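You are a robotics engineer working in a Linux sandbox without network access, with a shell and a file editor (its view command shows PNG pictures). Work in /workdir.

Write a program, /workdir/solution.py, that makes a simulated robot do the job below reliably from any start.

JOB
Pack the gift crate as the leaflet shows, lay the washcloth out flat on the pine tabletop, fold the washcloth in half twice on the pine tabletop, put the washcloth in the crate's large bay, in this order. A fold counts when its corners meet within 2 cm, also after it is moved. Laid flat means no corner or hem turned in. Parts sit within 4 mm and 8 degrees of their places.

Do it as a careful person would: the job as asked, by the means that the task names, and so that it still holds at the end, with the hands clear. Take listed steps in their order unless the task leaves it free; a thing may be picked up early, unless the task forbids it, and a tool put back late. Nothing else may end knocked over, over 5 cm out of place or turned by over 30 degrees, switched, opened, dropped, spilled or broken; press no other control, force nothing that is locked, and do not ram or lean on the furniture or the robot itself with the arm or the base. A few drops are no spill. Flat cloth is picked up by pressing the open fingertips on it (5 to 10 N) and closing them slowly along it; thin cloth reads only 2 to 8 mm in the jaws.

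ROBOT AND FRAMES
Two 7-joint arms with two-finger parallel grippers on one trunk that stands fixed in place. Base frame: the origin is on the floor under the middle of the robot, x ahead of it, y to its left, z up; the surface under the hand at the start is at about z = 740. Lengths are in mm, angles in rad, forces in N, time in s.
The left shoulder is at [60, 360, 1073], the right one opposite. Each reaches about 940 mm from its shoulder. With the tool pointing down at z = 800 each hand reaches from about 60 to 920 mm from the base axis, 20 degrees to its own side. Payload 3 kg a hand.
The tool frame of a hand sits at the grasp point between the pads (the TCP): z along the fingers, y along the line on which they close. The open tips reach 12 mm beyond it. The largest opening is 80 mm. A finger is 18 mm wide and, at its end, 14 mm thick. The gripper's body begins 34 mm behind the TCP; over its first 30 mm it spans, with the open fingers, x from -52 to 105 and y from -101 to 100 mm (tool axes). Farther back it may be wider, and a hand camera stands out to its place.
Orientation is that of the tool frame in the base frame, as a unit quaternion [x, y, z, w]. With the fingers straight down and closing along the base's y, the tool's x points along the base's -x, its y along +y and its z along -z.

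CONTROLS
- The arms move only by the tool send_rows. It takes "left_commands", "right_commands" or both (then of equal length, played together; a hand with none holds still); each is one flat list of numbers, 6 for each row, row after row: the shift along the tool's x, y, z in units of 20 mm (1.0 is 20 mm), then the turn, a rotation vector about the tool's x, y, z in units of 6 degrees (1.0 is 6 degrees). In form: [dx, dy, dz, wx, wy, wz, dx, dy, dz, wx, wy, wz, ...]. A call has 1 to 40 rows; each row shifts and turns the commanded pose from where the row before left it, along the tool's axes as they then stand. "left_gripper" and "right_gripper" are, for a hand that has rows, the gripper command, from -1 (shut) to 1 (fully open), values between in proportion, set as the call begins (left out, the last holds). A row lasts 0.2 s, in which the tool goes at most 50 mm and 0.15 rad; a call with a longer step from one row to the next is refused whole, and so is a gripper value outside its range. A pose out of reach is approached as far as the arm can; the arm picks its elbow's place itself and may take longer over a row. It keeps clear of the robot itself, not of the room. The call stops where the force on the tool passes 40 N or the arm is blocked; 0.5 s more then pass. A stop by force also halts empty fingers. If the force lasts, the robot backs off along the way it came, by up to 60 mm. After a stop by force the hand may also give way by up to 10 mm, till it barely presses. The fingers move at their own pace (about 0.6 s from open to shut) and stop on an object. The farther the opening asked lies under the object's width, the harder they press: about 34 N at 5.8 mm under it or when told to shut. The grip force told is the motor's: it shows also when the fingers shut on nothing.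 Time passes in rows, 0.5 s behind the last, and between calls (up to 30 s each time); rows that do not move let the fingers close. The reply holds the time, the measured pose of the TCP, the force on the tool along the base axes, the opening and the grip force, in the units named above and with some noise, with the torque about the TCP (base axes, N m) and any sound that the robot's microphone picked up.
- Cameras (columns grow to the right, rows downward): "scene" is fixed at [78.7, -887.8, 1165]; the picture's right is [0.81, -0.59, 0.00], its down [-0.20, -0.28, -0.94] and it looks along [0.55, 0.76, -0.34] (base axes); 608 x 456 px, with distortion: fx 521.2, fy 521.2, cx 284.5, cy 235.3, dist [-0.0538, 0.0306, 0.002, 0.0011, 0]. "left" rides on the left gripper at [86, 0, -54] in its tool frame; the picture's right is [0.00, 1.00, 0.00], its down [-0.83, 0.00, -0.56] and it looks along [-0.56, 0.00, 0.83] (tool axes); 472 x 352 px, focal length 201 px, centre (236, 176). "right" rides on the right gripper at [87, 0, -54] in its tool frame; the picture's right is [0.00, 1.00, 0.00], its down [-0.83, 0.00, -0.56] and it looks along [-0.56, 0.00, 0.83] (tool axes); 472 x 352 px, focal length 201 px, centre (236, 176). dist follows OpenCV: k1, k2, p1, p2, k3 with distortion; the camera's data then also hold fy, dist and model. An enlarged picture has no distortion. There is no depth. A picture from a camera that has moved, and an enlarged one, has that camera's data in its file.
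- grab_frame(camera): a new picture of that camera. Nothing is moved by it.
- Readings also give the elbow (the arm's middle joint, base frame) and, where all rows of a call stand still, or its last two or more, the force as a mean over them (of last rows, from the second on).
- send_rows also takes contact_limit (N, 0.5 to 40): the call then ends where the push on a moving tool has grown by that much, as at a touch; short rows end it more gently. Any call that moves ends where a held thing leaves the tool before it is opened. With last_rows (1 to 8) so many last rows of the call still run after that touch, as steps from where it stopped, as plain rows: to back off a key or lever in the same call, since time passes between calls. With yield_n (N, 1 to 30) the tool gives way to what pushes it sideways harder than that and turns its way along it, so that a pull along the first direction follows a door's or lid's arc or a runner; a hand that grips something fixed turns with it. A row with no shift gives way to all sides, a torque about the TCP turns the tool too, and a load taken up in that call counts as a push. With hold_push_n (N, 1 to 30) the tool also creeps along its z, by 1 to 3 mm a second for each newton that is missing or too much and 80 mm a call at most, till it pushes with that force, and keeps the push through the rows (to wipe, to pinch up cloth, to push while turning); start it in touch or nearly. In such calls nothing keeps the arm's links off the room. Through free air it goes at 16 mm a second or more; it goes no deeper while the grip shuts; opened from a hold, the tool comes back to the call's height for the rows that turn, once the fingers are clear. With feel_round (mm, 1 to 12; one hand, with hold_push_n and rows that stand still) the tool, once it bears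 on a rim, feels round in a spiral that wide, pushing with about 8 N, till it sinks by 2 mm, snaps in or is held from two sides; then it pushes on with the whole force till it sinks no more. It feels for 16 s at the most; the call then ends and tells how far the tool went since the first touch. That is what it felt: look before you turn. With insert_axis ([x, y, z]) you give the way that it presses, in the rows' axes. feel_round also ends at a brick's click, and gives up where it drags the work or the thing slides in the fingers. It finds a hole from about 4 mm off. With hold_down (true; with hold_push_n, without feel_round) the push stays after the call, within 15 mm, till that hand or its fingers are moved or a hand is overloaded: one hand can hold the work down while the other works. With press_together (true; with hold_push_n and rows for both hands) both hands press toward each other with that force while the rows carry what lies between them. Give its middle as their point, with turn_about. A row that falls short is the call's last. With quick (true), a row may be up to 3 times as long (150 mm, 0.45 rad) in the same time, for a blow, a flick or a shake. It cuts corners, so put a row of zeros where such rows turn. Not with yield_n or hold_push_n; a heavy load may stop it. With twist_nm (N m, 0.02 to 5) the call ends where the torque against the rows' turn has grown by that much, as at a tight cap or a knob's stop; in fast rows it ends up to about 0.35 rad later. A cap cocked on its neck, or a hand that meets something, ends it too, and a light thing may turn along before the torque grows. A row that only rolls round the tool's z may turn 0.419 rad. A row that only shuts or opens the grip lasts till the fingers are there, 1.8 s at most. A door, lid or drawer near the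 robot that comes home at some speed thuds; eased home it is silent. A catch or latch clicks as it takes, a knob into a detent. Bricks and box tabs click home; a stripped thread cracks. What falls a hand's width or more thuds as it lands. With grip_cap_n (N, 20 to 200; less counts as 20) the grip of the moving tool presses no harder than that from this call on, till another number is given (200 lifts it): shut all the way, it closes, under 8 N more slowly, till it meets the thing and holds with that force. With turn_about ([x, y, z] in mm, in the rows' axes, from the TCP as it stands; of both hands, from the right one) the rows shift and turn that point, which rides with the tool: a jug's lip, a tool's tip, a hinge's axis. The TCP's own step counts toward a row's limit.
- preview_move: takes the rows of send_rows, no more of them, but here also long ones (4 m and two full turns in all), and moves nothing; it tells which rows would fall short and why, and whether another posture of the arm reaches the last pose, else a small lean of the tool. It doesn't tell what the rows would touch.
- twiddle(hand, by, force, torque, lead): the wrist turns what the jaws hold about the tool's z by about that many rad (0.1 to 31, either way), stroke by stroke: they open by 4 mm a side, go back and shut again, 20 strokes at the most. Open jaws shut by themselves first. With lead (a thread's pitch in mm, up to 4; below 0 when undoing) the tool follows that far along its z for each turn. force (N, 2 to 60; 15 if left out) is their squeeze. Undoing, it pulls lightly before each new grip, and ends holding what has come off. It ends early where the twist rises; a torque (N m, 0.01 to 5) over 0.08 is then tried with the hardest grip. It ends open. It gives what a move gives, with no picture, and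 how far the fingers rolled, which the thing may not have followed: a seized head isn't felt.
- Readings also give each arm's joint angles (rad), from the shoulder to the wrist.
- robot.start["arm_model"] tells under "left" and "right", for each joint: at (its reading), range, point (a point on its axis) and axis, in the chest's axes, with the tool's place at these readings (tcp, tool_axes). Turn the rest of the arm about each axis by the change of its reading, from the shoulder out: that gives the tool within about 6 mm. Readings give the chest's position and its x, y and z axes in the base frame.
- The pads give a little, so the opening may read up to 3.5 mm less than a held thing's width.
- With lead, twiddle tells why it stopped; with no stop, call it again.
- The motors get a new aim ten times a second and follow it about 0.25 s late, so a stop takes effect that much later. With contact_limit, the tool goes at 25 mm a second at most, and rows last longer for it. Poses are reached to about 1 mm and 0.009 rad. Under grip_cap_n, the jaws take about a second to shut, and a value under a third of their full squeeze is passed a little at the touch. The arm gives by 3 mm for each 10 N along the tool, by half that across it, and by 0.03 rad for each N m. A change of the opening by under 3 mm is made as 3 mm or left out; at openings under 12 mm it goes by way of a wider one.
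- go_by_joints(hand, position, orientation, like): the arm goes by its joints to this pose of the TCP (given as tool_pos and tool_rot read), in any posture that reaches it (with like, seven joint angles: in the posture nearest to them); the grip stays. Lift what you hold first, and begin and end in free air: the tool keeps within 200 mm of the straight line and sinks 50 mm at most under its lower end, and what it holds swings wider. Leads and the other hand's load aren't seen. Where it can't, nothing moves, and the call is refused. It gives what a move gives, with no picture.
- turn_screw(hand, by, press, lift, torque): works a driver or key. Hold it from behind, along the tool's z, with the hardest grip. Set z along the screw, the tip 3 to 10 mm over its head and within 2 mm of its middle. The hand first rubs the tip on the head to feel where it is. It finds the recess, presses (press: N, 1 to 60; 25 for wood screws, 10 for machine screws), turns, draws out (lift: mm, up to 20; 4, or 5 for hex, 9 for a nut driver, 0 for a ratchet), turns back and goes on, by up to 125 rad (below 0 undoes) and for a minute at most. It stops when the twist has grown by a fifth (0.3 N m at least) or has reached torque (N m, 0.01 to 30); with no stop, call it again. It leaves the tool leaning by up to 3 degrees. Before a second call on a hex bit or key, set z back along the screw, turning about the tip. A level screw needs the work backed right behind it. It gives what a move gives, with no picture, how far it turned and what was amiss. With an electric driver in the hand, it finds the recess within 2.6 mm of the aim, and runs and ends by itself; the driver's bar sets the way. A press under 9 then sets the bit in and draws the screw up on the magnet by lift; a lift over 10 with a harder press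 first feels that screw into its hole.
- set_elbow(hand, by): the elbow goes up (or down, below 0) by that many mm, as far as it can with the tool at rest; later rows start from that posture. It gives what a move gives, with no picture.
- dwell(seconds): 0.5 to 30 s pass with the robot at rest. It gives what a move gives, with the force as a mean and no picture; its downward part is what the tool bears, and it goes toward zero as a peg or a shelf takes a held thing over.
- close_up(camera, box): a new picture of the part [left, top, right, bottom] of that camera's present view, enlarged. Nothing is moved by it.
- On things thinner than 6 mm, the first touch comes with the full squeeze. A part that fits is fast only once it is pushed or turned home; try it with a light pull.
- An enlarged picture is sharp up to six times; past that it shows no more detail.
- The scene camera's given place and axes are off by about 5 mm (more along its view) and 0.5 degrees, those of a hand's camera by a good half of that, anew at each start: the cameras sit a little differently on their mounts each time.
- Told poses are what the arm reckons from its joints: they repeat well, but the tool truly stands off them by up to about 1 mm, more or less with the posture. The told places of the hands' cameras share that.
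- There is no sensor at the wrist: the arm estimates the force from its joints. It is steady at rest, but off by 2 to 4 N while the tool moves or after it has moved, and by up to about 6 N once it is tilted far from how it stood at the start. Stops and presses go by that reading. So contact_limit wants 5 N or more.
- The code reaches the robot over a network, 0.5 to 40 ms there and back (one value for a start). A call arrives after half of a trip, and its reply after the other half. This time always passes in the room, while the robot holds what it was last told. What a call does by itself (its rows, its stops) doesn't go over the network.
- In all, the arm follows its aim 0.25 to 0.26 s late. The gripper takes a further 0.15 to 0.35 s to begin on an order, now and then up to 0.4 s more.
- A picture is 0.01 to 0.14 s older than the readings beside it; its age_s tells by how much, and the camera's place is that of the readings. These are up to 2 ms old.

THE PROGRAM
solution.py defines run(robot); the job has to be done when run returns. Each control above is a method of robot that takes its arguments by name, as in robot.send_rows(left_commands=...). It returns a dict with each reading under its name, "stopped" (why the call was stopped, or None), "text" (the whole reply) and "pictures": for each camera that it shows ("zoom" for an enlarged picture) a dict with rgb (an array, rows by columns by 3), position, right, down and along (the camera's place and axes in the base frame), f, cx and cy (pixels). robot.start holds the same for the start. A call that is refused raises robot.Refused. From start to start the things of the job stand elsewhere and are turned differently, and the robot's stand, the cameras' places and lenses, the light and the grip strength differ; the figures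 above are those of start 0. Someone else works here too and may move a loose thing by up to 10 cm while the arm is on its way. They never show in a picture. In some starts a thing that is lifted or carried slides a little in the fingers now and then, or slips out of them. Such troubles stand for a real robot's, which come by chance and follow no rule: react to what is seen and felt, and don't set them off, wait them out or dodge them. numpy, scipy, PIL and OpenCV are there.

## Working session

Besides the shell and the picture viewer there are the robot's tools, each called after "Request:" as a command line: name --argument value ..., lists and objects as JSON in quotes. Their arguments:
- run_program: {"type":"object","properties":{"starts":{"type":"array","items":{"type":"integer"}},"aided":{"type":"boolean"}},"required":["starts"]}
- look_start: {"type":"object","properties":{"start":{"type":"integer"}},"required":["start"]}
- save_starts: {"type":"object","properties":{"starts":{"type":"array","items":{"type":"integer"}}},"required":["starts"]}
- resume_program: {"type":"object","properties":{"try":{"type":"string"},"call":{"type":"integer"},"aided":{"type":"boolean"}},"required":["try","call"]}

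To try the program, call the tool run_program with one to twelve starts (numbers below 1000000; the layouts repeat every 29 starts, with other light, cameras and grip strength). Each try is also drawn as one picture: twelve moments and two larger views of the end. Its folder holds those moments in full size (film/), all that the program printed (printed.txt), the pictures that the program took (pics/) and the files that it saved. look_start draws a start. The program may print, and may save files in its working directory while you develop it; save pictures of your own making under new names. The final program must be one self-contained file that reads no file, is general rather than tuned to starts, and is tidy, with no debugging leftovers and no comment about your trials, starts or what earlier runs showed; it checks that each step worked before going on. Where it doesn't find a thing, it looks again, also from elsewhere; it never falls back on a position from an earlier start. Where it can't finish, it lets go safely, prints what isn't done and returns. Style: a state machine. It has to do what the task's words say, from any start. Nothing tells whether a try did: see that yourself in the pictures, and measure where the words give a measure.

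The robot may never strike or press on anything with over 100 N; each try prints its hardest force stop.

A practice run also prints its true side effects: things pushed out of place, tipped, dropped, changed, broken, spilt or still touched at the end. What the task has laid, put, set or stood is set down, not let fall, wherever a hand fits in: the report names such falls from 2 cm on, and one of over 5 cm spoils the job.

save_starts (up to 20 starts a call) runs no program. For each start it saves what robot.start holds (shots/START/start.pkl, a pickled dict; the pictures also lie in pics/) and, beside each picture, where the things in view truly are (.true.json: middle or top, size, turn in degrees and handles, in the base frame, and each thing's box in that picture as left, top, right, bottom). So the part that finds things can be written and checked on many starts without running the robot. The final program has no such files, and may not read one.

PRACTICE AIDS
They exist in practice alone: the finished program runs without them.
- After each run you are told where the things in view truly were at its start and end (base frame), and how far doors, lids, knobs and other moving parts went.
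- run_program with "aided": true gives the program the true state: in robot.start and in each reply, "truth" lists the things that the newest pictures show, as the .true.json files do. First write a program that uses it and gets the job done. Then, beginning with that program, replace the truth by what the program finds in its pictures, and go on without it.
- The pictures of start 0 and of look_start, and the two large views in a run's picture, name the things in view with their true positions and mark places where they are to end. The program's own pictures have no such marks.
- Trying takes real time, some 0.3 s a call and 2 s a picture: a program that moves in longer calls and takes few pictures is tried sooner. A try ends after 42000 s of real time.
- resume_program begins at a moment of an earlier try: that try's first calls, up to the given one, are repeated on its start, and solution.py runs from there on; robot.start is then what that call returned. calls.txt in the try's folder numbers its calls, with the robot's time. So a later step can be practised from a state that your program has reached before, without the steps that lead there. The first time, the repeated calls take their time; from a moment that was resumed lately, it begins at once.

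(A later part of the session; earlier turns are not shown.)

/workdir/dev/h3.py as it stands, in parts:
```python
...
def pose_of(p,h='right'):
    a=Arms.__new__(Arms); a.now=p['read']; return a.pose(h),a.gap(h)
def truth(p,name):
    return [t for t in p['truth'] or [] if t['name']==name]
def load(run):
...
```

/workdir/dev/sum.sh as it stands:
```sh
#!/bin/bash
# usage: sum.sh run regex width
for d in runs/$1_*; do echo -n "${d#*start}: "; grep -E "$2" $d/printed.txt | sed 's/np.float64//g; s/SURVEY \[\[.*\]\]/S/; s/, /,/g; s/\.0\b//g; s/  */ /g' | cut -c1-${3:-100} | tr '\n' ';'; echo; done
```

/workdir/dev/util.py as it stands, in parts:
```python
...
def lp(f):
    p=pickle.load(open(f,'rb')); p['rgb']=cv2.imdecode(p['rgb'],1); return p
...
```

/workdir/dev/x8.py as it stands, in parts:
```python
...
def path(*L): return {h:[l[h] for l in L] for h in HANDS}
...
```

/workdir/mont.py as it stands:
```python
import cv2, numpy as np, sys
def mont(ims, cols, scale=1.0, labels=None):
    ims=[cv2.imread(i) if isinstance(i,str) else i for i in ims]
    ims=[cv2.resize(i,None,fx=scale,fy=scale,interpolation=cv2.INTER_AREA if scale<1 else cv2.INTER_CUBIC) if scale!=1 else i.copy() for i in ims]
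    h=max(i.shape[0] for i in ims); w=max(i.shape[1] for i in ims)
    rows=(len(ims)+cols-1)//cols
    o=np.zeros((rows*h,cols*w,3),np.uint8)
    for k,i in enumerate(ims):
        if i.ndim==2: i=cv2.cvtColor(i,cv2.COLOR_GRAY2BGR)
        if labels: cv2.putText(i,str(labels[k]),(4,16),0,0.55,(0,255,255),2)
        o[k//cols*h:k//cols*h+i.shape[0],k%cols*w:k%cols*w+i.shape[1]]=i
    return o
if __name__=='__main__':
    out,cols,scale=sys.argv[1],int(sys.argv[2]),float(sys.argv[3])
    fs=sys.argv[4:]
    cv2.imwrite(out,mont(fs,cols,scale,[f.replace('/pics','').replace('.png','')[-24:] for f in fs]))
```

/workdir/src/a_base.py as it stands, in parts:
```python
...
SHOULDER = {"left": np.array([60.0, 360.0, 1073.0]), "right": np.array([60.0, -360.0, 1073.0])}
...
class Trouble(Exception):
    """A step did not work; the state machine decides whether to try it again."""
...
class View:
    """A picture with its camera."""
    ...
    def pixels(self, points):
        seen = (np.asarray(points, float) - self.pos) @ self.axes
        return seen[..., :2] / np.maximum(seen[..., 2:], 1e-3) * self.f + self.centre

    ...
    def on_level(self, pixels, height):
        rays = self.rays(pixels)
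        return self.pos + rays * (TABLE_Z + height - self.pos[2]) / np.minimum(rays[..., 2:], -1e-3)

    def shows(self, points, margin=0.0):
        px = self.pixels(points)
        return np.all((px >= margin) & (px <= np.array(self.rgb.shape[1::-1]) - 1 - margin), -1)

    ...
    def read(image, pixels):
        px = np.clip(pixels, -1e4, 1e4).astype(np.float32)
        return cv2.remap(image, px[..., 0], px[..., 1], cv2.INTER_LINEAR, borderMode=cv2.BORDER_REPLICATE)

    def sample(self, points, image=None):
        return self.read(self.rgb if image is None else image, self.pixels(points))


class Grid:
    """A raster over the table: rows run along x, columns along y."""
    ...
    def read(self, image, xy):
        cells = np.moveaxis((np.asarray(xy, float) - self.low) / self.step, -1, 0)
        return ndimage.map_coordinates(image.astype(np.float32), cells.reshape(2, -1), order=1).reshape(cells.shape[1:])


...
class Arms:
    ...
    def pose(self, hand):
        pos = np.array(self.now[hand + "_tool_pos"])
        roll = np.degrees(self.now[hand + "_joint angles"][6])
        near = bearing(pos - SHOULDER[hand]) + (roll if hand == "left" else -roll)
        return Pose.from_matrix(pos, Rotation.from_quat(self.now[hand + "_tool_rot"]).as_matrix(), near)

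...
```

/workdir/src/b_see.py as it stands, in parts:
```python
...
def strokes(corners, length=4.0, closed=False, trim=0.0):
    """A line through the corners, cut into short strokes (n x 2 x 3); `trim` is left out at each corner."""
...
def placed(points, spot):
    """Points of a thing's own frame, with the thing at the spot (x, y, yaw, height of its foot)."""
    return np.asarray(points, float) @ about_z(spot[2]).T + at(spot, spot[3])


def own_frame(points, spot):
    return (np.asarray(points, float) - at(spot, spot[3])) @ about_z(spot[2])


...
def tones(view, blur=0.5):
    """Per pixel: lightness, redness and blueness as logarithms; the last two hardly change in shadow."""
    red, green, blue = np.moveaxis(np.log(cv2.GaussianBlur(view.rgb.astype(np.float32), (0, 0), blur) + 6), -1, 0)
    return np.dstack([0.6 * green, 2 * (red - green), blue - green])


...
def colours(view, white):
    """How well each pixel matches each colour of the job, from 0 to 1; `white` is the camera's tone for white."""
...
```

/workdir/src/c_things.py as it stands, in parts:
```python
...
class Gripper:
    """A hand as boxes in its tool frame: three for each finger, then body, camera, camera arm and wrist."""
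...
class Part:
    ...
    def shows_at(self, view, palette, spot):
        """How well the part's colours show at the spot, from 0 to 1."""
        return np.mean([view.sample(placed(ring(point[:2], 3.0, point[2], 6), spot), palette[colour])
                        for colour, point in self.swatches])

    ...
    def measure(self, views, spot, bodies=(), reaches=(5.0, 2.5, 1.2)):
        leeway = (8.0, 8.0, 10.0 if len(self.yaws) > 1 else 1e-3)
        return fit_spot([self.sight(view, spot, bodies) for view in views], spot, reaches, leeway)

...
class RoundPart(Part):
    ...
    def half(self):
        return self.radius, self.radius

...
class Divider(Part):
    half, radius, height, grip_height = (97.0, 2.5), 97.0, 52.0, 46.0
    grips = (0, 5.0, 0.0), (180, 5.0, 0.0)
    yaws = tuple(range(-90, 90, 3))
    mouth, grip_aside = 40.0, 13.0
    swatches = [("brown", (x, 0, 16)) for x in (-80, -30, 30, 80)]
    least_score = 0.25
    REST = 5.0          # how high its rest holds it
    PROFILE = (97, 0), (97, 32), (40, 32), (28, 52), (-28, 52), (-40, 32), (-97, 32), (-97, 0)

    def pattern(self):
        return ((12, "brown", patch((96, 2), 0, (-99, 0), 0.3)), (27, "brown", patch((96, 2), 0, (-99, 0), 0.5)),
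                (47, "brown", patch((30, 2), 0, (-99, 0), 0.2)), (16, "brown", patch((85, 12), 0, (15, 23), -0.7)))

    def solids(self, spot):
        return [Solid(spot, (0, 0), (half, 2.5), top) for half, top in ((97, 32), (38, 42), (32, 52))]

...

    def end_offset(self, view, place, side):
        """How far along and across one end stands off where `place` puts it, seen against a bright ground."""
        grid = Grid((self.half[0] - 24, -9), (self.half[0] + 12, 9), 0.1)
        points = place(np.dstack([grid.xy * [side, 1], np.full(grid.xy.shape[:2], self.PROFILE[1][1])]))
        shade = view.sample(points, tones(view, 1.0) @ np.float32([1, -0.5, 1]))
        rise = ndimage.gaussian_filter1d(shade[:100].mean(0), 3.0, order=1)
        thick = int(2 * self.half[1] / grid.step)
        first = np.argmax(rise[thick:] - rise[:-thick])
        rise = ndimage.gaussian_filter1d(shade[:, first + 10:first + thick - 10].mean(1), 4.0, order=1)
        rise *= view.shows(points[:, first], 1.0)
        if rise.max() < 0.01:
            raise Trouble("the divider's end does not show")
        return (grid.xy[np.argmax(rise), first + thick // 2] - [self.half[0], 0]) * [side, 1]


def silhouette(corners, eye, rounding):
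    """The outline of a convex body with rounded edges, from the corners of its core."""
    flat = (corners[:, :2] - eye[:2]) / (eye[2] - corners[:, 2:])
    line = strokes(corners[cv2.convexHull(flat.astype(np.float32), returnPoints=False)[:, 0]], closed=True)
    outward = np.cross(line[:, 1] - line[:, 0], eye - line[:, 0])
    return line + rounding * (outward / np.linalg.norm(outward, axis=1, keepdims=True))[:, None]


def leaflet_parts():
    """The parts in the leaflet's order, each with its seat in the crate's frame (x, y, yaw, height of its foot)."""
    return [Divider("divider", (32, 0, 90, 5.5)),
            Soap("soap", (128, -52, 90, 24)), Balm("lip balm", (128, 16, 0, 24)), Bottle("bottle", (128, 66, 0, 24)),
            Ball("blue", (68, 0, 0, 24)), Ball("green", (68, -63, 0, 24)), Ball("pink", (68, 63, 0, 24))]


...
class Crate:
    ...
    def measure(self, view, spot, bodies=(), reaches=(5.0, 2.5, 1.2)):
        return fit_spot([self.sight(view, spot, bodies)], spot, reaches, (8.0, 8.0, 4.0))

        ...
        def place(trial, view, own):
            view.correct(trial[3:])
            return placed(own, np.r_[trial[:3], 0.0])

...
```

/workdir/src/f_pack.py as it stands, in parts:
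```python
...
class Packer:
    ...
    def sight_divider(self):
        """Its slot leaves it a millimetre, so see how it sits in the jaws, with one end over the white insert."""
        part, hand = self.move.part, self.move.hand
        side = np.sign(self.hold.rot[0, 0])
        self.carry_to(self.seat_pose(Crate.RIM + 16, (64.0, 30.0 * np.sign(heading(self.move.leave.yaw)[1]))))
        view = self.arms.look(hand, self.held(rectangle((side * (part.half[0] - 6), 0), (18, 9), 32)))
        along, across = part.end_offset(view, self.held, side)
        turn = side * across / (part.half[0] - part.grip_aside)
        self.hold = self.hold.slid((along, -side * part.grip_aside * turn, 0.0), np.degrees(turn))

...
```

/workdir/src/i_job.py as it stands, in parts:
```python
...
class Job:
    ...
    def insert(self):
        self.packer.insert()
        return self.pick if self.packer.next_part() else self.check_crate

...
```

```bash
cd /workdir && cat dev/trace.py dev/util.py show.py; cut -c1-150 runs/018_start101/printed.txt | head -110
```

```text
# ---- development tracing (not part of the final program)
import pickle as _pk, time as _tm
class Tracer:
    def __init__(s,robot):
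        s.r=robot; s.start=robot.start; s.Refused=robot.Refused; s.n=0; s.seen=set(); s.truth={}; s.t0=_tm.time(); s.read=robot.start; s._tr(robot.start)
    def _tr(s,r):
        for t in r.get('truth') or []: s.truth[t['name']]=t
    def __getattr__(s,name):
        def f(**kw):
            try: r=getattr(s.r,name)(**kw)
            except s.r.Refused as e:
                print('   REFUSED',name,e); raise
            s.n+=1; s._tr(r)
            if name in('grab_frame','close_up'):
                p=dict(list(r['pictures'].values())[0]); p['cam']=kw['camera']; p['truth']=r.get('truth'); p['read']={k:v for k,v in s.read.items() if k not in('pictures','truth','text','arm_model')}
                p['rgb']=cv2.imencode('.png',p['rgb'])[1]
                _pk.dump(p,open('c%03d.pkl'%s.n,'wb')); print('  #%d %s %s'%(s.n,name,kw))
            elif 'time' in r:
                s.read=r
                o='  #%d t%.1f'%(s.n,r['time'])
                for h in HANDS:
                    if h+'_commands' in kw or kw.get('hand')==h:
                        a=Arms(s); a.now=r; p=a.pose(h)
                        o+=' %s[%d] %s y%.1f l%s F%s g%.1f'%(h[0].upper(),len(kw.get(h+'_commands',[]))//6,r[h+'_tool_pos'],p.yaw,np.round(p.lean,1).tolist(),np.round(a.force(h),1).tolist(),r[h+'_finger_gap'])
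                o+=' '+' '.join('%s=%s'%(k,v) for k,v in kw.items() if 'comm' not in k and 'gripper' not in k)
                if r['stopped']: o+=' STOP '+str(r['stopped'])
                ex=[l for l in r['text'].split('\n') if not l.startswith(('time','left_','right_','chest','left joints','right joints'))]
                if ex: o+=' TXT '+' | '.join(ex)
                print(o.replace(', ',','))
                for t in r.get('truth') or []:
                    if 'foot_top_z' in t:
                        k=(t['name'],tuple(t['centre']),t['yaw'],t['tilt'])
                        if k not in s.seen and s.n>3: print('        ~',t['name'],np.int32(t['centre']).tolist(),'y%d t%d'%(t['yaw'],t['tilt']))
                        s.seen.add(k)
                    if t['name']=='washcloth' and t['own_corners']!=s.__dict__.get('lc'):
                        s.lc=t['own_corners']; print('        cloth',str(np.int32(t['own_corners']).tolist()).replace(', ',','),t.get('lies_open'),t['top_z'],{k:v for k,v in t.items() if k not in('own_corners','corners','name','box','centre','top_z','lies_open')} or '')
            return r
        return f

def _pad():
    print(' '*2100)
def _start_no():
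    import os,re
    m=re.search(r'start(\d+)',os.getcwd())
    return int(m.group(1))
import sys,glob,pickle,os
sys.path[:0]=['/workdir','/workdir/dev']
import numpy as np, cv2
from mont import mont
np.set_printoptions(precision=2,suppress=True,linewidth=170)
def src(): return ''.join(open(f).read() for f in sorted(glob.glob('/workdir/src/*.py')))
def lp(f):
    p=pickle.load(open(f,'rb')); p['rgb']=cv2.imdecode(p['rgb'],1); return p
def rundir(n):
    n,_,s=str(n).partition('.')
    return sorted(glob.glob('/workdir/runs/%03d_*'%int(n)+('t'+s if s else '')))[0]
def overlay(v,lines,size=440,pad=8,gain=True):
    px=np.vstack([v.pixels(l).reshape(-1,2) for l in lines if len(l)]); lo=np.maximum(px.min(0)-pad,-5); hi=np.minimum(px.max(0)+pad,[477,357]); k=size/max(hi-lo)
    im=cv2.warpAffine(v.rgb[...,::-1],np.array([[k,0,-lo[0]*k],[0,k,-lo[1]*k]]),tuple(np.int32((hi-lo)*k)),flags=cv2.INTER_CUBIC)
    if gain: im=np.uint8(np.clip(im*(230/max(np.percentile(im,99),1)),0,255))
    for l,c in zip(lines,((0,255,0),(255,0,255),(255,255,0),(0,0,255))):
        for a in (v.pixels(l.mean(1))-lo)*k: cv2.circle(im,tuple(np.int32(a*16)),18,c,-1,cv2.LINE_AA,4)
    return im
import sys; sys.path.insert(0,'dev')
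from util import *
# usage: show.py cols scale run[:a-b or :a,b,c] ...
fs=[]
for a in sys.argv[3:]:
    r,_,sel=a.partition(':')
    for f in sorted(glob.glob(rundir(r)+'/c*.pkl')):
        n=int(os.path.basename(f)[1:-4])
        if not sel or any((int(s.split('-')[0])<=n<=int(s.split('-')[-1])) for s in sel.split(',')): fs.append((f,'%s:%d'%(r,n)))
cv2.imwrite('tmp/a.png',mont([lp(f)['rgb'][...,::-1] for f,_ in fs],int(sys.argv[1]),float(sys.argv[2]),[l for _,l in fs]))
VAR 1
  #1 t1.6 L[5] [450.5,380.3,1059.6] y-0.1 l[-14.1,-0.2] F[-0.3,-1.6,0.1] g80.0 
        cloth [[738,395,743],[663,314,743],[757,129,743],[835,338,744]] 0.38 795.0 
  #2 t5.9 R[15] [619.5,-120.4,1081.2] y-0.1 l[0.0,0.0] F[1.5,-0.3,-0.1] g80.0 
  #3 grab_frame {'camera': 'right'}
  #4 grab_frame {'camera': 'left'}
  #5 t11.4 R[7] [762.0,15.8,934.2] y-1.1 l[6.9,3.9] F[0.9,-1.1,-0.1] g80.0 
  #6 close_up {'camera': 'right', 'box': [48, 67, 301, 205]}
  #7 t13.0 R[5] [808.6,-130.8,916.1] y17.0 l[4.0,1.2] F[0.1,-0.3,1.0] g80.0 
  #8 close_up {'camera': 'right', 'box': [212, 22, 472, 220]}
  #9 t16.5 R[14] [681.5,-11.9,934.7] y118.2 l[0.3,0.1] F[1.1,-1.0,0.0] g80.0 
  #10 close_up {'camera': 'right', 'box': [27, 0, 269, 187]}
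  #11 t19.7 R[13] [751.8,22.4,912.9] y209.0 l[3.5,2.0] F[1.1,-0.6,-1.4] g80.0 
  #12 close_up {'camera': 'right', 'box': [162, 0, 443, 228]}
  #13 t21.4 R[5] [755.1,-128.7,934.4] y198.5 l[0.2,-0.1] F[1.3,-0.1,0.8] g80.0 
  #14 close_up {'camera': 'right', 'box': [0, 0, 291, 165]}
CAL [705.8 -24.8   0.    0. ] [-1.9 -0.7 -5.4] [ 0.1 -0.   0.2] 0.98
  #15 t25.8 R[16] [747.4,-225.3,1030.0] y87.5 l[-0.6,-14.9] F[0.8,0.0,0.5] g80.0 
  #16 close_up {'camera': 'right', 'box': [109, 1, 447, 212]}
  #17 t27.2 R[4] [616.2,-224.9,1030.1] y89.3 l[-0.1,-15.0] F[1.4,0.1,0.9] g80.0 
  #18 close_up {'camera': 'right', 'box': [15, 11, 350, 210]}
  #19 t29.4 R[7] [788.5,-38.5,984.4] y100.2 l[7.2,3.1] F[-1.4,-1.2,0.0] g80.0 
  #20 close_up {'camera': 'right', 'box': [65, 0, 472, 236]}
  #21 t32.6 R[11] [449.1,-399.8,1040.2] y44.8 l[0.1,-0.1] F[2.3,0.6,0.5] g80.0 
  #22 t35.9 L[13] [753.4,-59.2,932.6] y-1.8 l[9.9,-6.1] F[-0.1,0.8,-2.0] g80.0 
  #23 close_up {'camera': 'left', 'box': [165, 68, 430, 200]}
  #24 t37.5 L[5] [803.8,83.6,916.4] y-20.4 l[5.9,-2.0] F[0.1,0.0,-1.4] g80.0 
  #25 close_up {'camera': 'left', 'box': [0, 23, 261, 223]}
  #26 t41.0 L[14] [681.1,-37.0,934.1] y-121.5 l[0.3,0.0] F[1.9,2.2,-0.8] g80.0 
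  #27 close_up {'camera': 'left', 'box': [190, 0, 445, 184]}
  #28 t44.2 L[13] [745.0,-63.8,909.8] y-211.9 l[6.7,-4.1] F[0.5,1.1,-1.4] g80.0 
  #29 close_up {'camera': 'left', 'box': [31, 0, 312, 237]}
  #30 t46.6 L[5] [755.4,79.9,933.9] y-201.7 l[0.1,-0.1] F[0.7,1.6,0.3] g80.0 
  #31 close_up {'camera': 'left', 'box': [169, 0, 472, 165]}
CAL [706.7 -23.9   0.1   0. ] [1.5 0.9 1.4] [ 0.1 -0.   0.1] 0.99
  #32 t52.8 L[26] [449.7,378.8,1059.8] y-0.1 l[-13.8,-0.2] F[-0.3,-3.4,-0.8] g80.0 
  #33 close_up {'camera': 'left', 'box': [252, 150, 302, 314]}
BOUNDS [ 495.8 -390.8  471.8  885.8   57.2]
  #34 t55.3 R[9] [748.9,-224.4,1029.1] y87.7 l[-0.8,-14.9] F[-0.8,-2.0,-0.1] g80.0 
  #35 close_up {'camera': 'right', 'box': [109, 2, 447, 212]}
  #36 t56.7 R[4] [617.3,-223.9,1030.2] y89.4 l[-0.2,-14.8] F[0.6,-0.9,0.7] g80.0 
  #37 close_up {'camera': 'right', 'box': [14, 10, 350, 210]}
  meas divider [ 694.7 -188.9    0.     5. ] [ 693.7 -185.    -0.3    5. ] 0.62
  meas soap [ 846.7 -338.9  100.     0. ] [ 849.5 -339.9  103.7    0. ] 0.47
  meas lip balm [ 572.7 -158.9    0.     0. ] [ 570.7 -156.9   -0.     0. ] 0.42
  meas bottle [ 714.7 -274.9    0.     0. ] [ 715.6 -274.2    0.     0. ] 0.38
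  meas blue ball [ 828.7 -250.9    0.     0. ] [ 826.8 -249.5   -0.     0. ] 0.68
  meas green ball [ 558.7 -254.9    0.     0. ] [ 559.9 -255.4   -0.     0. ] 0.58
  meas pink ball [ 636.7 -286.9    0.     0. ] [ 638.2 -288.3   -0.     0. ] 0.67
PLAN divider right 10.0 5.0 0 90 True
  #38 t63.5 R[14] [680.0,-185.3,828.6] y-0.5 l[10.1,-0.2] F[1.3,-1.5,1.0] g21.0 
  #39 close_up {'camera': 'right', 'box': [168, 0, 312, 286]}
  meas divider [ 693.7 -185.    -0.3    5. ] [ 692.  -186.3   -0.3    5. ] 0.97
  shows divider 0.22
pick: the divider is not where it was
  #40 t65.5 R[6] [620.1,-119.7,1080.0] y0.1 l[0.0,0.0] F[0.7,-0.8,-0.1] g79.8 
  #41 grab_frame {'camera': 'right'}
  #42 grab_frame {'camera': 'left'}
  #43 t70.4 R[7] [790.4,-28.9,933.3] y24.2 l[6.9,3.2] F[0.8,-0.6,-0.4] g79.8 
  #44 close_up {'camera': 'right', 'box': [119, 0, 370, 201]}
  #45 close_up {'camera': 'right', 'box': [119, 0, 370, 201]}
  crate [706.3 -25.5   0.    0. ] 1.0
  #46 t73.5 R[11] [748.2,-225.9,1030.4] y87.5 l[-0.6,-15.2] F[1.0,-0.6,-0.3] g79.8 
  #47 close_up {'camera': 'right', 'box': [110, 2, 446, 212]}
  #48 t74.9 R[4] [616.5,-226.0,1029.4] y88.9 l[-0.2,-14.9] F[1.8,-0.4,1.1] g79.8 
  #49 close_up {'camera': 'right', 'box': [14, 9, 349, 211]}
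  meas divider [ 694.3 -190.5    0.     5. ] [ 693.4 -186.1   -0.2    5. ] 0.41
  meas soap [ 846.3 -340.5  100.     0. ] [ 848.1 -340.5  101.9    0. ] 0.44
  meas lip balm [ 570.3 -160.5    0.     0. ] [ 570.4 -157.4    0.     0. ] 0.42
  meas bottle [ 714.3 -274.5    0.     0. ] [ 715.4 -275.     0.     0. ] 0.38
  meas blue ball [ 828.3 -250.5    0.     0. ] [ 826.1 -250.3    0.     0. ] 0.65
  meas green ball [ 558.3 -254.5    0.     0. ] [ 558.8 -256.5   -0.     0. ] 0.58
  meas pink ball [ 636.3 -288.5    0.     0. ] [ 637.7 -289.2   -0.     0. ] 0.72
PLAN divider right 10.0 5.0 0 90 True
  #50 t80.4 R[14] [680.4,-185.5,828.8] y-0.5 l[10.0,-0.0] F[0.5,-1.6,-0.4] g21.0 
  #51 close_up {'camera': 'right', 'box': [164, 0, 308, 286]}
  meas divider [ 693.4 -186.1   -0.2    5. ] [ 691.2 -186.3   -0.3    5. ] 0.94
  shows divider 0.24
pick: the divider is not where it was
  #52 t82.6 R[6] [619.4,-119.3,1080.0] y0.1 l[0.1,0.2] F[-0.2,-1.5,1.1] g80.0 
  #53 grab_frame {'camera': 'right'}
  #54 grab_frame {'camera': 'left'}
  #55 t88.2 R[7] [791.4,-27.2,934.1] y24.5 l[7.3,3.2] F[1.9,-1.3,-0.8] g80.0 
  #56 close_up {'camera': 'right', 'box': [120, 0, 372, 200]}
  #57 close_up {'camera': 'right', 'box': [120, 0, 372, 200]}
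  crate [706.6 -24.6   0.1   0. ] 0.9
  #58 t91.3 R[11] [749.0,-225.2,1029.7] y87.7 l[-0.7,-15.0] F[0.7,-0.5,2.2] g80.0 
  #59 close_up {'camera': 'right', 'box': [110, 2, 447, 212]}
  #60 t92.7 R[4] [617.2,-224.8,1029.3] y89.2 l[-0.3,-15.1] F[2.0,-1.9,0.1] g80.0 
  #61 close_up {'camera': 'right', 'box': [14, 11, 349, 211]}
  meas divider [ 694.6 -189.6    0.     5. ] [ 693.5 -185.3   -0.2    5. ] 0.54
  meas soap [ 846.6 -339.6  100.     0. ] [ 849.1 -339.8  103.5    0. ] 0.49
  meas lip balm [ 570.6 -159.6    0.     0. ] [ 570.1 -156.7    0.     0. ] 0.44
  meas bottle [ 714.6 -275.6    0.     0. ] [ 715.5 -274.1    0.     0. ] 0.34
  meas blue ball [ 828.6 -249.6    0.     0. ] [ 826.4 -249.5    0.     0. ] 0.65
  meas green ball [ 556.6 -255.6    0.     0. ] [ 559.3 -255.8    0.     0. ] 0.53
  meas pink ball [ 636.6 -287.6    0.     0. ] [ 637.9 -288.6   -0.     0. ] 0.75
PLAN divider right 10.0 5.0 0 90 True
  #62 t99.3 R[14] [680.6,-184.6,828.4] y-0.5 l[10.0,-0.0] F[1.1,-2.0,1.4] g21.1 
  #63 close_up {'camera': 'right', 'box': [163, 0, 308, 286]}
  meas divider [ 693.5 -185.3   -0.2    5. ] [ 692.7 -186.1   -0.1    5. ] 0.85
  shows divider 0.22
pick: the divider is not where it was
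  #64 t101.2 R[6] [619.9,-120.5,1080.0] y-0.1 l[0.0,0.2] F[0.6,-0.4,-0.3] g80.0 
  #65 grab_frame {'camera': 'right'}
  #66 grab_frame {'camera': 'left'}
  #67 t105.3 R[7] [788.9,-27.2,933.8] y24.3 l[7.3,3.2] F[2.3,-2.7,0.3] g80.0 
  #68 close_up {'camera': 'right', 'box': [120, 0, 372, 200]}
  #69 close_up {'camera': 'right', 'box': [120, 0, 372, 200]}
  crate [705.7 -24.6   0.1   0. ] 0.99
```

```bash
cd /workdir && dev/sum.sh 018 'CAL|BOUNDS|CPU' 90; ls runs/018_start101 | tail -8
```

```text
101: CAL [705.8 -24.8 0. 0. ] [-1.9 -0.7 -5.4] [ 0.1 -0. 0.2] 0.98;CAL [706.7 -23.9 0.1 0. ] [1.5 0.9 1.4] [ 0.1 -0. 0.1] 0.99;BOUNDS [ 495.8 -390.8 471.8 885.8 57.2];CPU 90;
102: CAL [706.5 75.7 -0.1 0. ] [ 2.4 -2.7 2.7] [-0.1 -0.1 -0.1] 0.99;CAL [704.7 75.7 0. 0. ] [ 1.7 0.5 -0.5] [ 0.1 -0.2 0.3] 0.99;BOUNDS [ 494.5 -290.3 571.1 888.5 159.7];CPU 87;
104: CAL [656.7 24.3 -0. 0. ] [1.2 1.8 7.7] [ 0. 0.3 -0. ] 0.98;CAL [655.4 24.6 -0. 0. ] [ 1.4 -2.1 -6. ] [ 0.1 0. -0.1] 0.99;BOUNDS [ 444.7 -341.7 519.1 836.7 106.3];CPU 76;
108: CAL [705.7 -23.8 0. 0. ] [-1.5 -0.3 -0.9] [0.1 0.2 0.2] 0.98;CAL [706.3 -23.6 0.1 0. ] [ 0.9 4.4 -0.7] [-0.3 0.3 -0.2] 0.99;BOUNDS [ 495.7 -389.8 473.2 887.7 60.2];CPU 74;
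109: CAL [605.6 -72.9 0.1 0. ] [0.3 1. 0.7] [-0.2 0.1 -0.2] 1;CAL [607.1 -74.8 -0.1 0. ] [0.3 1.2 5.3] [-0.5 -0.1 0. ] 0.99;BOUNDS [ 391.6 -438.9 420.1 785.6 9.1];CPU 75;
112: CAL [706.9 75.7 -0. 0. ] [-0.7 -0.7 5.8] [-0. 0.1 -0. ] 0.98;CAL [705.9 74.6 0.1 0. ] [-2.6 -0.9 -1.8] [-0.1 0. -0.1] 0.98;BOUNDS [ 492.9 -292.3 569.3 888.9 159.7];CPU 84;
113: CAL [706.4 -74.8 0.1 0. ] [-0.6 3.6 5.6] [0.2 0.1 0.2] 1;CAL [704.8 -75.6 -0.1 0. ] [-2.5 -2.3 4.9] [-0.2 0.3 0.1] 0.98;BOUNDS [ 492.4 -442.8 420.1 886.4 7.2];CPU 77;
115: CAL [705.5 -75.8 0. 0. ] [-0. 1.6 0.4] [-0.2 -0.1 0.5] 0.99;CAL [705.9 -74.7 0. 0. ] [ 1.1 0.4 -3.8] [ 0.2 -0.1 0.2] 0.99;BOUNDS [ 495.5 -441.8 420.1 885.5 6.2];CPU 74;
58: CAL [555.8 -74.7 -0. 0. ] [-0.3 0.5 -0.9] [ 0.2 -0.2 -0.3] 0.98;CAL [555.7 -74.3 -0. 0. ] [ 0.9 1.2 -4.9] [-0.1 -0.3 0. ] 0.97;BOUNDS [ 345.8 -440.7 421.2 735.8 9.3];CPU 75;
88: CAL [ 505.2 -126.1 -0.3 0. ] [-1.1 -1. -2.8] [-0.1 0.2 0.5] 0.86;CAL [ 505.2 -125.6 -0.1 0. ] [ 1.8 0.3 -5.8] [ 0.3 -0.3 0.2] 0.98;BOUNDS [ 293.2 -492.1 370.7 685.2 -44.1];CPU 83;
90: CAL [556. -73.6 0. 0. ] [ 2.1 -0.6 2.7] [-0.2 0.1 0.1] 0.99;CAL [556.5 -74.6 0. 0. ] [-0.7 -0.5 2.2] [ 0.1 -0.1 -0.3] 0.98;BOUNDS [ 344. -441.6 420.4 736. 8.4];CPU 82;
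94: CAL [606.1 24.4 0. 0. ] [ 1. -2.3 2.1] [-0.2 -0. -0.1] 0.98;CAL [604.6 24.9 0.1 0. ] [-0.6 -3.7 -1.6] [-0.1 -0.3 0.1] 0.99;BOUNDS [ 396.1 -341.6 519.6 786.1 106.4];CPU 76;
c233.pkl
c235.pkl
calls.txt
film
film.png
pics
printed.txt
solution.py
```

```bash
cd /workdir && grep -n -E "END|DEPTH|carry:|insert:|put_back:" runs/018_*/printed.txt | head -20; n=$(grep -n -m1 "grip_cap" runs/018_start101/printed.txt | cut -d: -f1); sed -n "$((n-6)),$((n+25))p" runs/018_start101/printed.txt | cut -c1-220
```

```text
runs/018_start101/printed.txt:159:END [-3.1  0.6]
runs/018_start101/printed.txt:168:DEPTH divider 19.8
runs/018_start101/printed.txt:169:insert: the divider does not go in
runs/018_start101/printed.txt:175:DEPTH divider 14.6
runs/018_start101/printed.txt:178:DEPTH divider 13.1
runs/018_start101/printed.txt:382:END [-3.2  0.4]
runs/018_start101/printed.txt:391:DEPTH divider 20.3
runs/018_start101/printed.txt:392:insert: the divider does not go in
runs/018_start101/printed.txt:398:DEPTH divider 27.9
runs/018_start101/printed.txt:401:DEPTH divider 13.1
PLAN divider right 10.0 5.0 0 90 True
  #86 t131.9 R[14] [681.3,-186.1,829.0] y-0.2 l[10.0,0.1] F[-0.4,-0.5,1.2] g21.0 
  #87 close_up {'camera': 'right', 'box': [169, 0, 314, 285]}
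  meas divider [ 693.8 -185.7   -0.3    5. ] [ 691.2 -186.7   -0.3    5. ] 0.94
  shows divider 0.25
  #88 t134.4 R[9] [678.0,-186.5,790.1] y-0.1 l[10.0,0.1] F[0.3,-1.2,1.2] g21.0 contact_limit=9
  #89 t136.0 R[1] [678.1,-186.5,790.2] y-0.1 l[10.0,0.1] F[0.4,-1.4,1.1] g4.8 grip_cap_n=30
  #90 t136.9 R[2] [678.2,-186.3,812.1] y-0.1 l[10.0,0.1] F[0.2,-0.9,-2.3] g5.0 
        ~ crate divider [693, -186, 793] y0 t0
  #91 t141.2 R[17] [801.1,-8.8,840.6] y89.9 l[-0.2,9.9] F[0.6,-0.5,0.8] g5.0 
        ~ crate divider [801, 7, 821] y90 t0
        ~ leaflet [972, 40, 531] y-90 t0
  #92 close_up {'camera': 'right', 'box': [192, 0, 290, 149]}
END [-3.1  0.6]
  #93 t142.9 R[4] [738.7,-35.4,841.3] y90.1 l[-0.1,10.1] F[0.7,0.0,-1.5] g5.0 
        ~ crate divider [738, -19, 822] y90 t0
  #94 close_up {'camera': 'right', 'box': [0, 0, 287, 256]}
  crate [705.5 -25.3   0.2   0. ] 0.95
  #95 t143.7 R[1] [737.7,-34.5,836.3] y90.7 l[-0.2,10.1] F[0.7,0.5,1.5] g5.0 
        ~ crate divider [737, -18, 817] y91 t0
  #96 t147.0 R[18] [738.6,-36.6,804.9] y90.7 l[-0.1,10.5] F[-0.9,0.1,3.0] g5.0 contact_limit=8 STOP stopped in row 14 (right hand): the force on the tool changed by as much as was asked; the commanded pose now lies on th
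        ~ crate divider [738, -17, 789] y91 t11
DEPTH divider 19.8
insert: the divider does not go in
  #97 t151.0 R[17] [680.1,-185.0,821.8] y0.3 l[9.9,-0.4] F[0.4,-0.5,-0.1] g5.0 
        ~ crate divider [699, -184, 806] y0 t10
  #98 t153.7 R[14] [681.9,-185.5,799.8] y-0.1 l[10.0,-0.2] F[0.7,0.3,-0.2] g5.0 contact_limit=8 STOP stopped in row 11 (right hand): the force on the tool changed by as much as was asked; the commanded pose now lies on t
        ~ crate divider [700, -185, 783] y0 t9
        ~ divider rest [693, -185, 749] y-90 t0
DEPTH divider 14.6
  #99 t154.9 R[6] [680.9,-185.9,798.3] y-0.1 l[10.0,-0.2] F[1.0,0.2,-0.9] g5.0 contact_limit=8 STOP stopped in row 4 (right hand): the force on the tool changed by as much as was asked; the commanded pose now lies on the
        ~ crate divider [698, -185, 781] y0 t6
```

```bash
cd /workdir && python3 show.py 4 1.3 18.101:87,92,94 && python3 - <<'E'
import sys; sys.path.insert(0,'dev')
from util import *
for n in (87,92,94):
    p=lp(f'runs/018_start101/c{n:03d}.pkl'); print(n,p['rgb'].shape,p['f'],p['cx'],p['cy'],[t for t in p['truth'] if 'divider' in t['name']])
E
```

```text
87 (352, 472, 3) 248.2 229.2 217.4 [{'name': 'crate divider', 'centre': [693.0, -186.0, 771.0], 'size': [194.0, 5.0, 52.0], 'yaw': 0.0, 'tilt': 0, 'foot_top_z': [745.0, 797.0]}, {'name': 'divider rest', 'centre': [693.0, -186.0, 749.0], 'size': [40.0, 140.0, 19.0], 'yaw': -90.0, 'tilt': 0, 'foot_top_z': [740.0, 759.0]}]
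92 (352, 472, 3) 474.7 224.2 415.8 [{'name': 'crate divider', 'centre': [801.0, 7.0, 821.0], 'size': [194.0, 5.0, 52.0], 'yaw': 90.0, 'tilt': 0, 'foot_top_z': [795.0, 848.0]}, {'name': 'divider rest', 'centre': [693.0, -186.0, 749.0], 'size': [40.0, 140.0, 19.0], 'yaw': -90.0, 'tilt': 0, 'foot_top_z': [740.0, 759.0]}]
94 (352, 472, 3) 276.3 324.5 242.0 [{'name': 'crate divider', 'centre': [738.0, -19.0, 822.0], 'size': [194.0, 5.0, 52.0], 'yaw': 90.0, 'tilt': 0, 'foot_top_z': [796.0, 848.0]}, {'name': 'divider rest', 'centre': [693.0, -186.0, 749.0], 'size': [40.0, 140.0, 19.0], 'yaw': -90.0, 'tilt': 0, 'foot_top_z': [740.0, 759.0]}]
```

View /workdir/tmp/a.png

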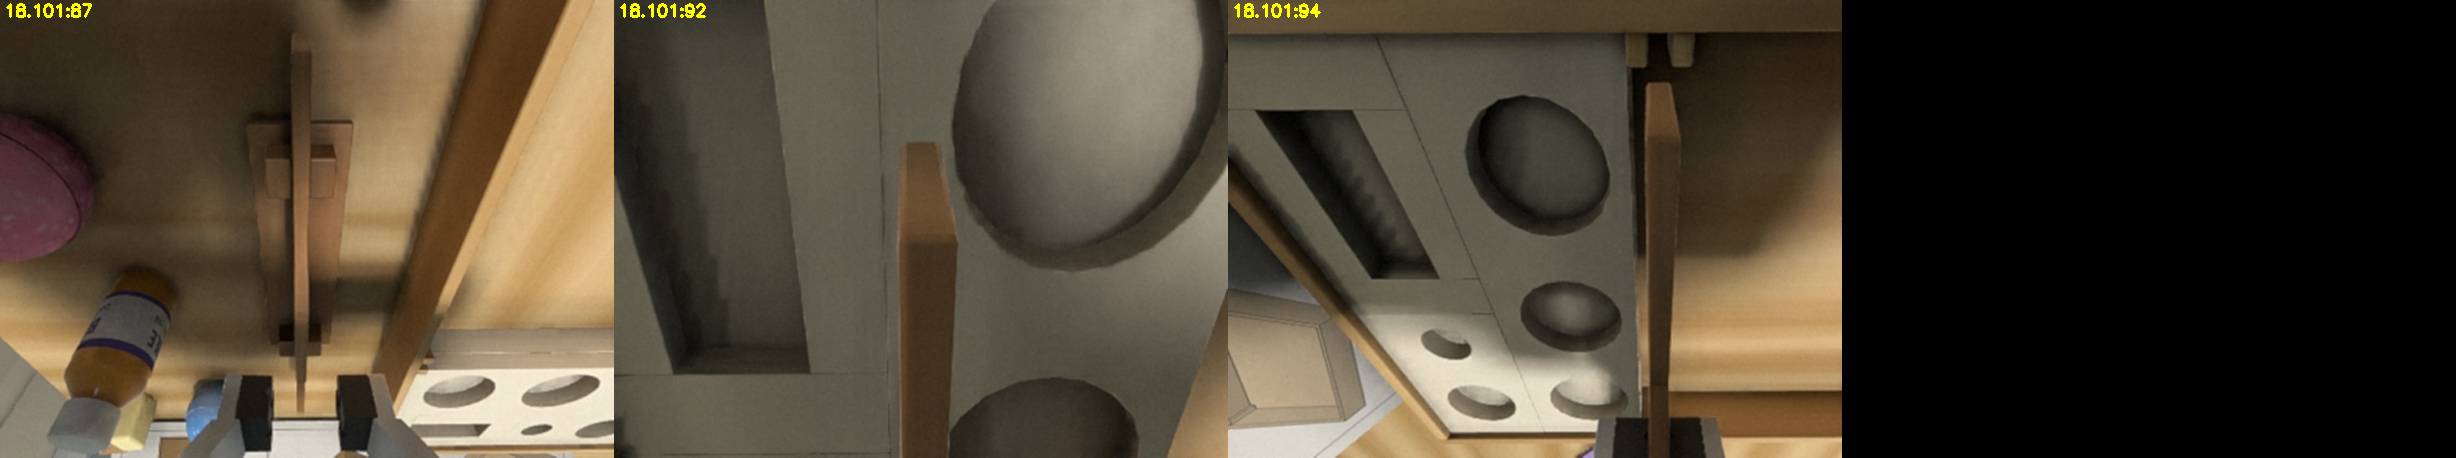

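```bash
cd /workdir && cat > dev/h4.py <<'E'
import sys; sys.path.insert(0,'dev')
from h3 import *
D=load('018'); ims=[]
for s in (101,58,90,94,109,88):
    P,(spot,mount,share)=D[s]
    for n in (35,37):
        p=P[n]; t=truth(p,'crate divider')[0]; sp=np.r_[t['centre'][:2],t['yaw'],5]; v=View(p,mount)
        eye=own_frame(v.pos,sp); X,Z=np.meshgrid(np.arange(-110,110,.25),np.arange(60,-8,-.25))
        im=v.sample(placed(np.dstack([X,0*X+2.5*np.sign(eye[1]),Z]),sp))[...,::-1]; im=np.uint8(np.clip(im*(230/np.percentile(im,99)),0,255))
        for x,z in Divider.PROFILE: cv2.circle(im,(int((x+110)*4),int((60-z)*4)),2,(0,255,0),-1)
        ims.append(im); print(s,n,eye.round())
cv2.imwrite('tmp/a.png',np.vstack([np.hstack(ims[i:i+2]) for i in range(0,6,2)]))
P,(spot,mount,share)=D[101]; p=P[92]; v=View(p,mount); sp=np.r_[801,7,90,55.5]
print(own_frame(v.pos,sp))
for row in (143/1.3,240/1.3):
    for z in (20,24,28,32,36): print(row,z,own_frame(v.on_level([236,row],55.5+z),sp))
E
python3 dev/h4.py
```

```text
101 35 [  54. -110.  364.]
101 37 [ -75. -109.  365.]
58 35 [  48. -103.  360.]
58 37 [ -82. -112.  361.]
90 35 [  77. -104.  357.]
90 37 [ -53. -121.  357.]
94 35 [  20. -108.  357.]
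94 37 [-105. -132.  357.]
109 35 [  35. -110.  359.]
109 37 [ -94. -110.  360.]
88 35 [ 136. -105.  362.]
88 37 [   6. -117.  362.]
[-113.89   -1.49   87.7 ]
110.0 20 [-100.37    0.18   20.  ]
110.0 24 [-101.17    0.08   24.  ]
110.0 28 [-101.96   -0.02   28.  ]
110.0 32 [-102.76   -0.12   32.  ]
110.0 36 [-103.56   -0.22   36.  ]
184.6153846153846 20 [-91.73   0.28  20.  ]
184.6153846153846 24 [-93.04   0.18  24.  ]
184.6153846153846 28 [-94.35   0.07  28.  ]
184.6153846153846 32 [-95.66  -0.03  32.  ]
184.6153846153846 36 [-96.96  -0.14  36.  ]
```

View /workdir/tmp/a.png

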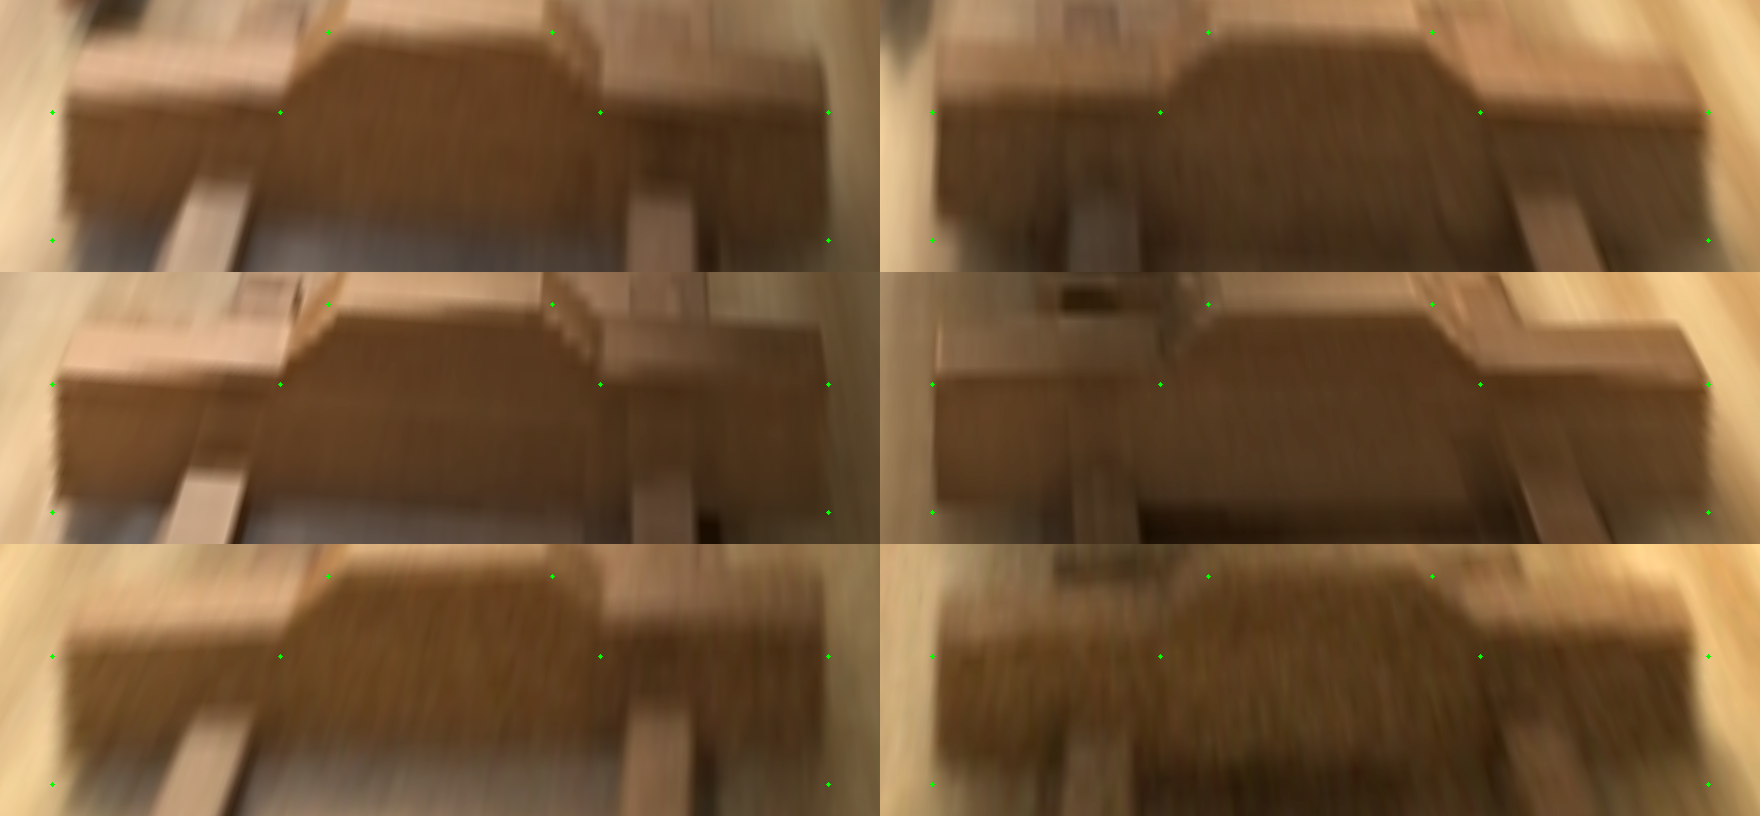

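```bash
cd /workdir
python3 - <<'E'
import re
s=open('src/c_things.py').read()
s=s.replace('''    swatches = [("brown", (x, 0, 16)) for x in (-80, -30, 30, 80)]
''','')
s=s.replace("PROFILE = (97, 0), (97, 32), (40, 32), (28, 52), (-28, 52), (-40, 32), (-97, 32), (-97, 0)",
 "SHOULDER = 35.0\n    PROFILE = (97, 0), (97, SHOULDER), (38, SHOULDER), (26, 52), (-26, 52), (-38, SHOULDER), (-97, SHOULDER), (-97, 0)")
s=s.replace("((97, 32), (38, 42), (32, 52))","((97, self.SHOULDER), (36, 44), (30, 52))")
a=s.index("    def end_offset"); b=s.index("def silhouette")
s=s[:a]+'''    def end_offset(self, view, place, side):
        """How far along and across the end under the camera stands off where `place` puts it, on a bright ground."""
        grid = Grid((self.half[0] - 24, -9), (self.half[0] + 12, 9), 0.1)
        foot, top = (place(np.dstack([grid.xy * [side, 1], np.full(grid.xy.shape[:2], height)]))
                     for height in (0.0, self.SHOULDER))
        shade = tones(view, 1.0) @ np.float32([0.3, -0.5, 1])
        rise = ndimage.gaussian_filter1d(view.sample(top[:100], shade).mean(0), 3.0, order=1)
        thick = int(2 * self.half[1] / grid.step)
        first = np.argmax(rise[thick:] - rise[:-thick])
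        outermost = min(foot, top, key=lambda points: view.pixels(points[240, first])[1])[:, first + 10:first + thick - 10]
        rise = ndimage.gaussian_filter1d(view.sample(outermost, shade).mean(1), 4.0, order=1)
        rise *= view.shows(outermost[:, 0], 1.0)
        if rise.max() < 0.008:
            raise Trouble("the divider's end does not show")
        return (grid.xy[np.argmax(rise), first + thick // 2] - [self.half[0], 0]) * [side, 1]


'''+s[b:]
s=s.replace('''                        for colour, point in self.swatches])''','''                        for colour, point in self.swatches] or 1.0)''')
open('src/c_things.py','w').write(s)
s=open('src/f_pack.py').read()
s=s.replace("(18, 9), 32)))","(18, 9), part.SHOULDER)))")
open('src/f_pack.py','w').write(s)
E
cat > dev/h5.py <<'E'
import sys; sys.path.insert(0,'dev')
from h3 import *
NAMES={'divider':'crate divider','soap':'guest soap','lip balm':'lip balm','bottle':'bubble bath bottle'}
import collections
R=collections.defaultdict(list)
for run in ('013','018'):
  for s,(P,(spot,mount,share)) in load(run).items():
    k=[n for n in P if P[n]['cam']=='right']
    seam=placed(strokes([(98,-85,35),(98,85,35)]),spot)
    white=np.median([View(P[n],mount).sample(seam,tones(View(P[n],mount))).reshape(-1,3) for n in k[1:6]],(0,1))*[0,1,1]+[0,-.05,.1]
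    seen=set()
    for n in k[8:]:
        p=P[n]; pose,gap=pose_of(p)
        if pose.pos[2]>880 or gap<18: continue
        for part in leaflet_parts():
            for t in p['truth'] or []:
                if (t['name']==NAMES.get(part.name) or (isinstance(part,Ball) and part.colour in t['name'])) and np.linalg.norm(np.array(t['centre'][:2])-pose.pos[:2])<18 and t['foot_top_z'][0]<747 and part.name not in seen:
                    seen.add(part.name)
                    tr=np.r_[t['centre'][:2],t['yaw'] if len(part.yaws)>1 else 0,t['foot_top_z'][0]-740]; v=View(p,mount)
                    if part.name=='soap' and t['size'][0]<t['size'][1]: tr[2]+=90
                    f,sh=part.measure([v],tr+[2,-1.5,0,0],[Gripper(pose,gap)],(7,4,2,1.2))
                    R[part.name].append([s,*(f-tr)[:3],sh,part.shows_at(v,colours(v,white),f)])
for k,v in R.items():
    v=np.array(v); print(k,len(v),'mean',v[:,1:].mean(0),'sd',v[:,1:4].std(0),'max',abs(v[:,1:4]).max(0),'min share',np.sort(v[:,4])[:3],'min shows',np.sort(v[:,5])[:3])
E
python3 dev/h5.py; python3 - <<'E'
import sys; sys.path.insert(0,'dev')
from h3 import *
P,(spot,mount,share)=load('018')[101]
print({t['name'] for t in P[35]['truth']})
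for n in P:
    p=P[n]; pose,gap=pose_of(p)
    if gap<8 and p['f']>400:
        t=truth(p,'crate divider')[0]; sp=np.r_[t['centre'][:2],pose.yaw,t['foot_top_z'][0]-739.7]
        print(n,Divider('d',(0,0,0,0)).end_offset(View(p,mount),lambda q:placed(q,sp),-1))
E
```

```text
divider 19 mean [ 1.   -0.63  0.05  0.84  1.  ] sd [5.64 1.49 1.14] max [14.3   5.11  4.38] min share [0.31 0.46 0.69] min shows [1. 1. 1.]
soap 9 mean [ 0.49  0.37 -0.09  0.82  1.  ] sd [0.37 0.86 0.3 ] max [1.   1.44 0.47] min share [0.61 0.82 0.83] min shows [1. 1. 1.]
lip balm 4 mean [-0.69 -0.03  0.    0.73  1.  ] sd [0.68 0.49 0.  ] max [1.82 0.7  0.  ] min share [0.68 0.73 0.74] min shows [1. 1. 1.]
bottle 4 mean [ 0.04 -0.11  0.    0.65  0.65] sd [0.69 0.41 0.  ] max [0.94 0.57 0.  ] min share [0.6  0.64 0.68] min shows [0.65 0.65 0.66]
{'divider rest', "crate's large bay", 'pine gift crate', 'leaflet', 'washcloth', 'pine tabletop', 'guest soap', 'bubble bath bottle', 'gift ball', 'lip balm', 'crate divider'}
92 [0.6 0.4]
202 [1.1 0.3]
```

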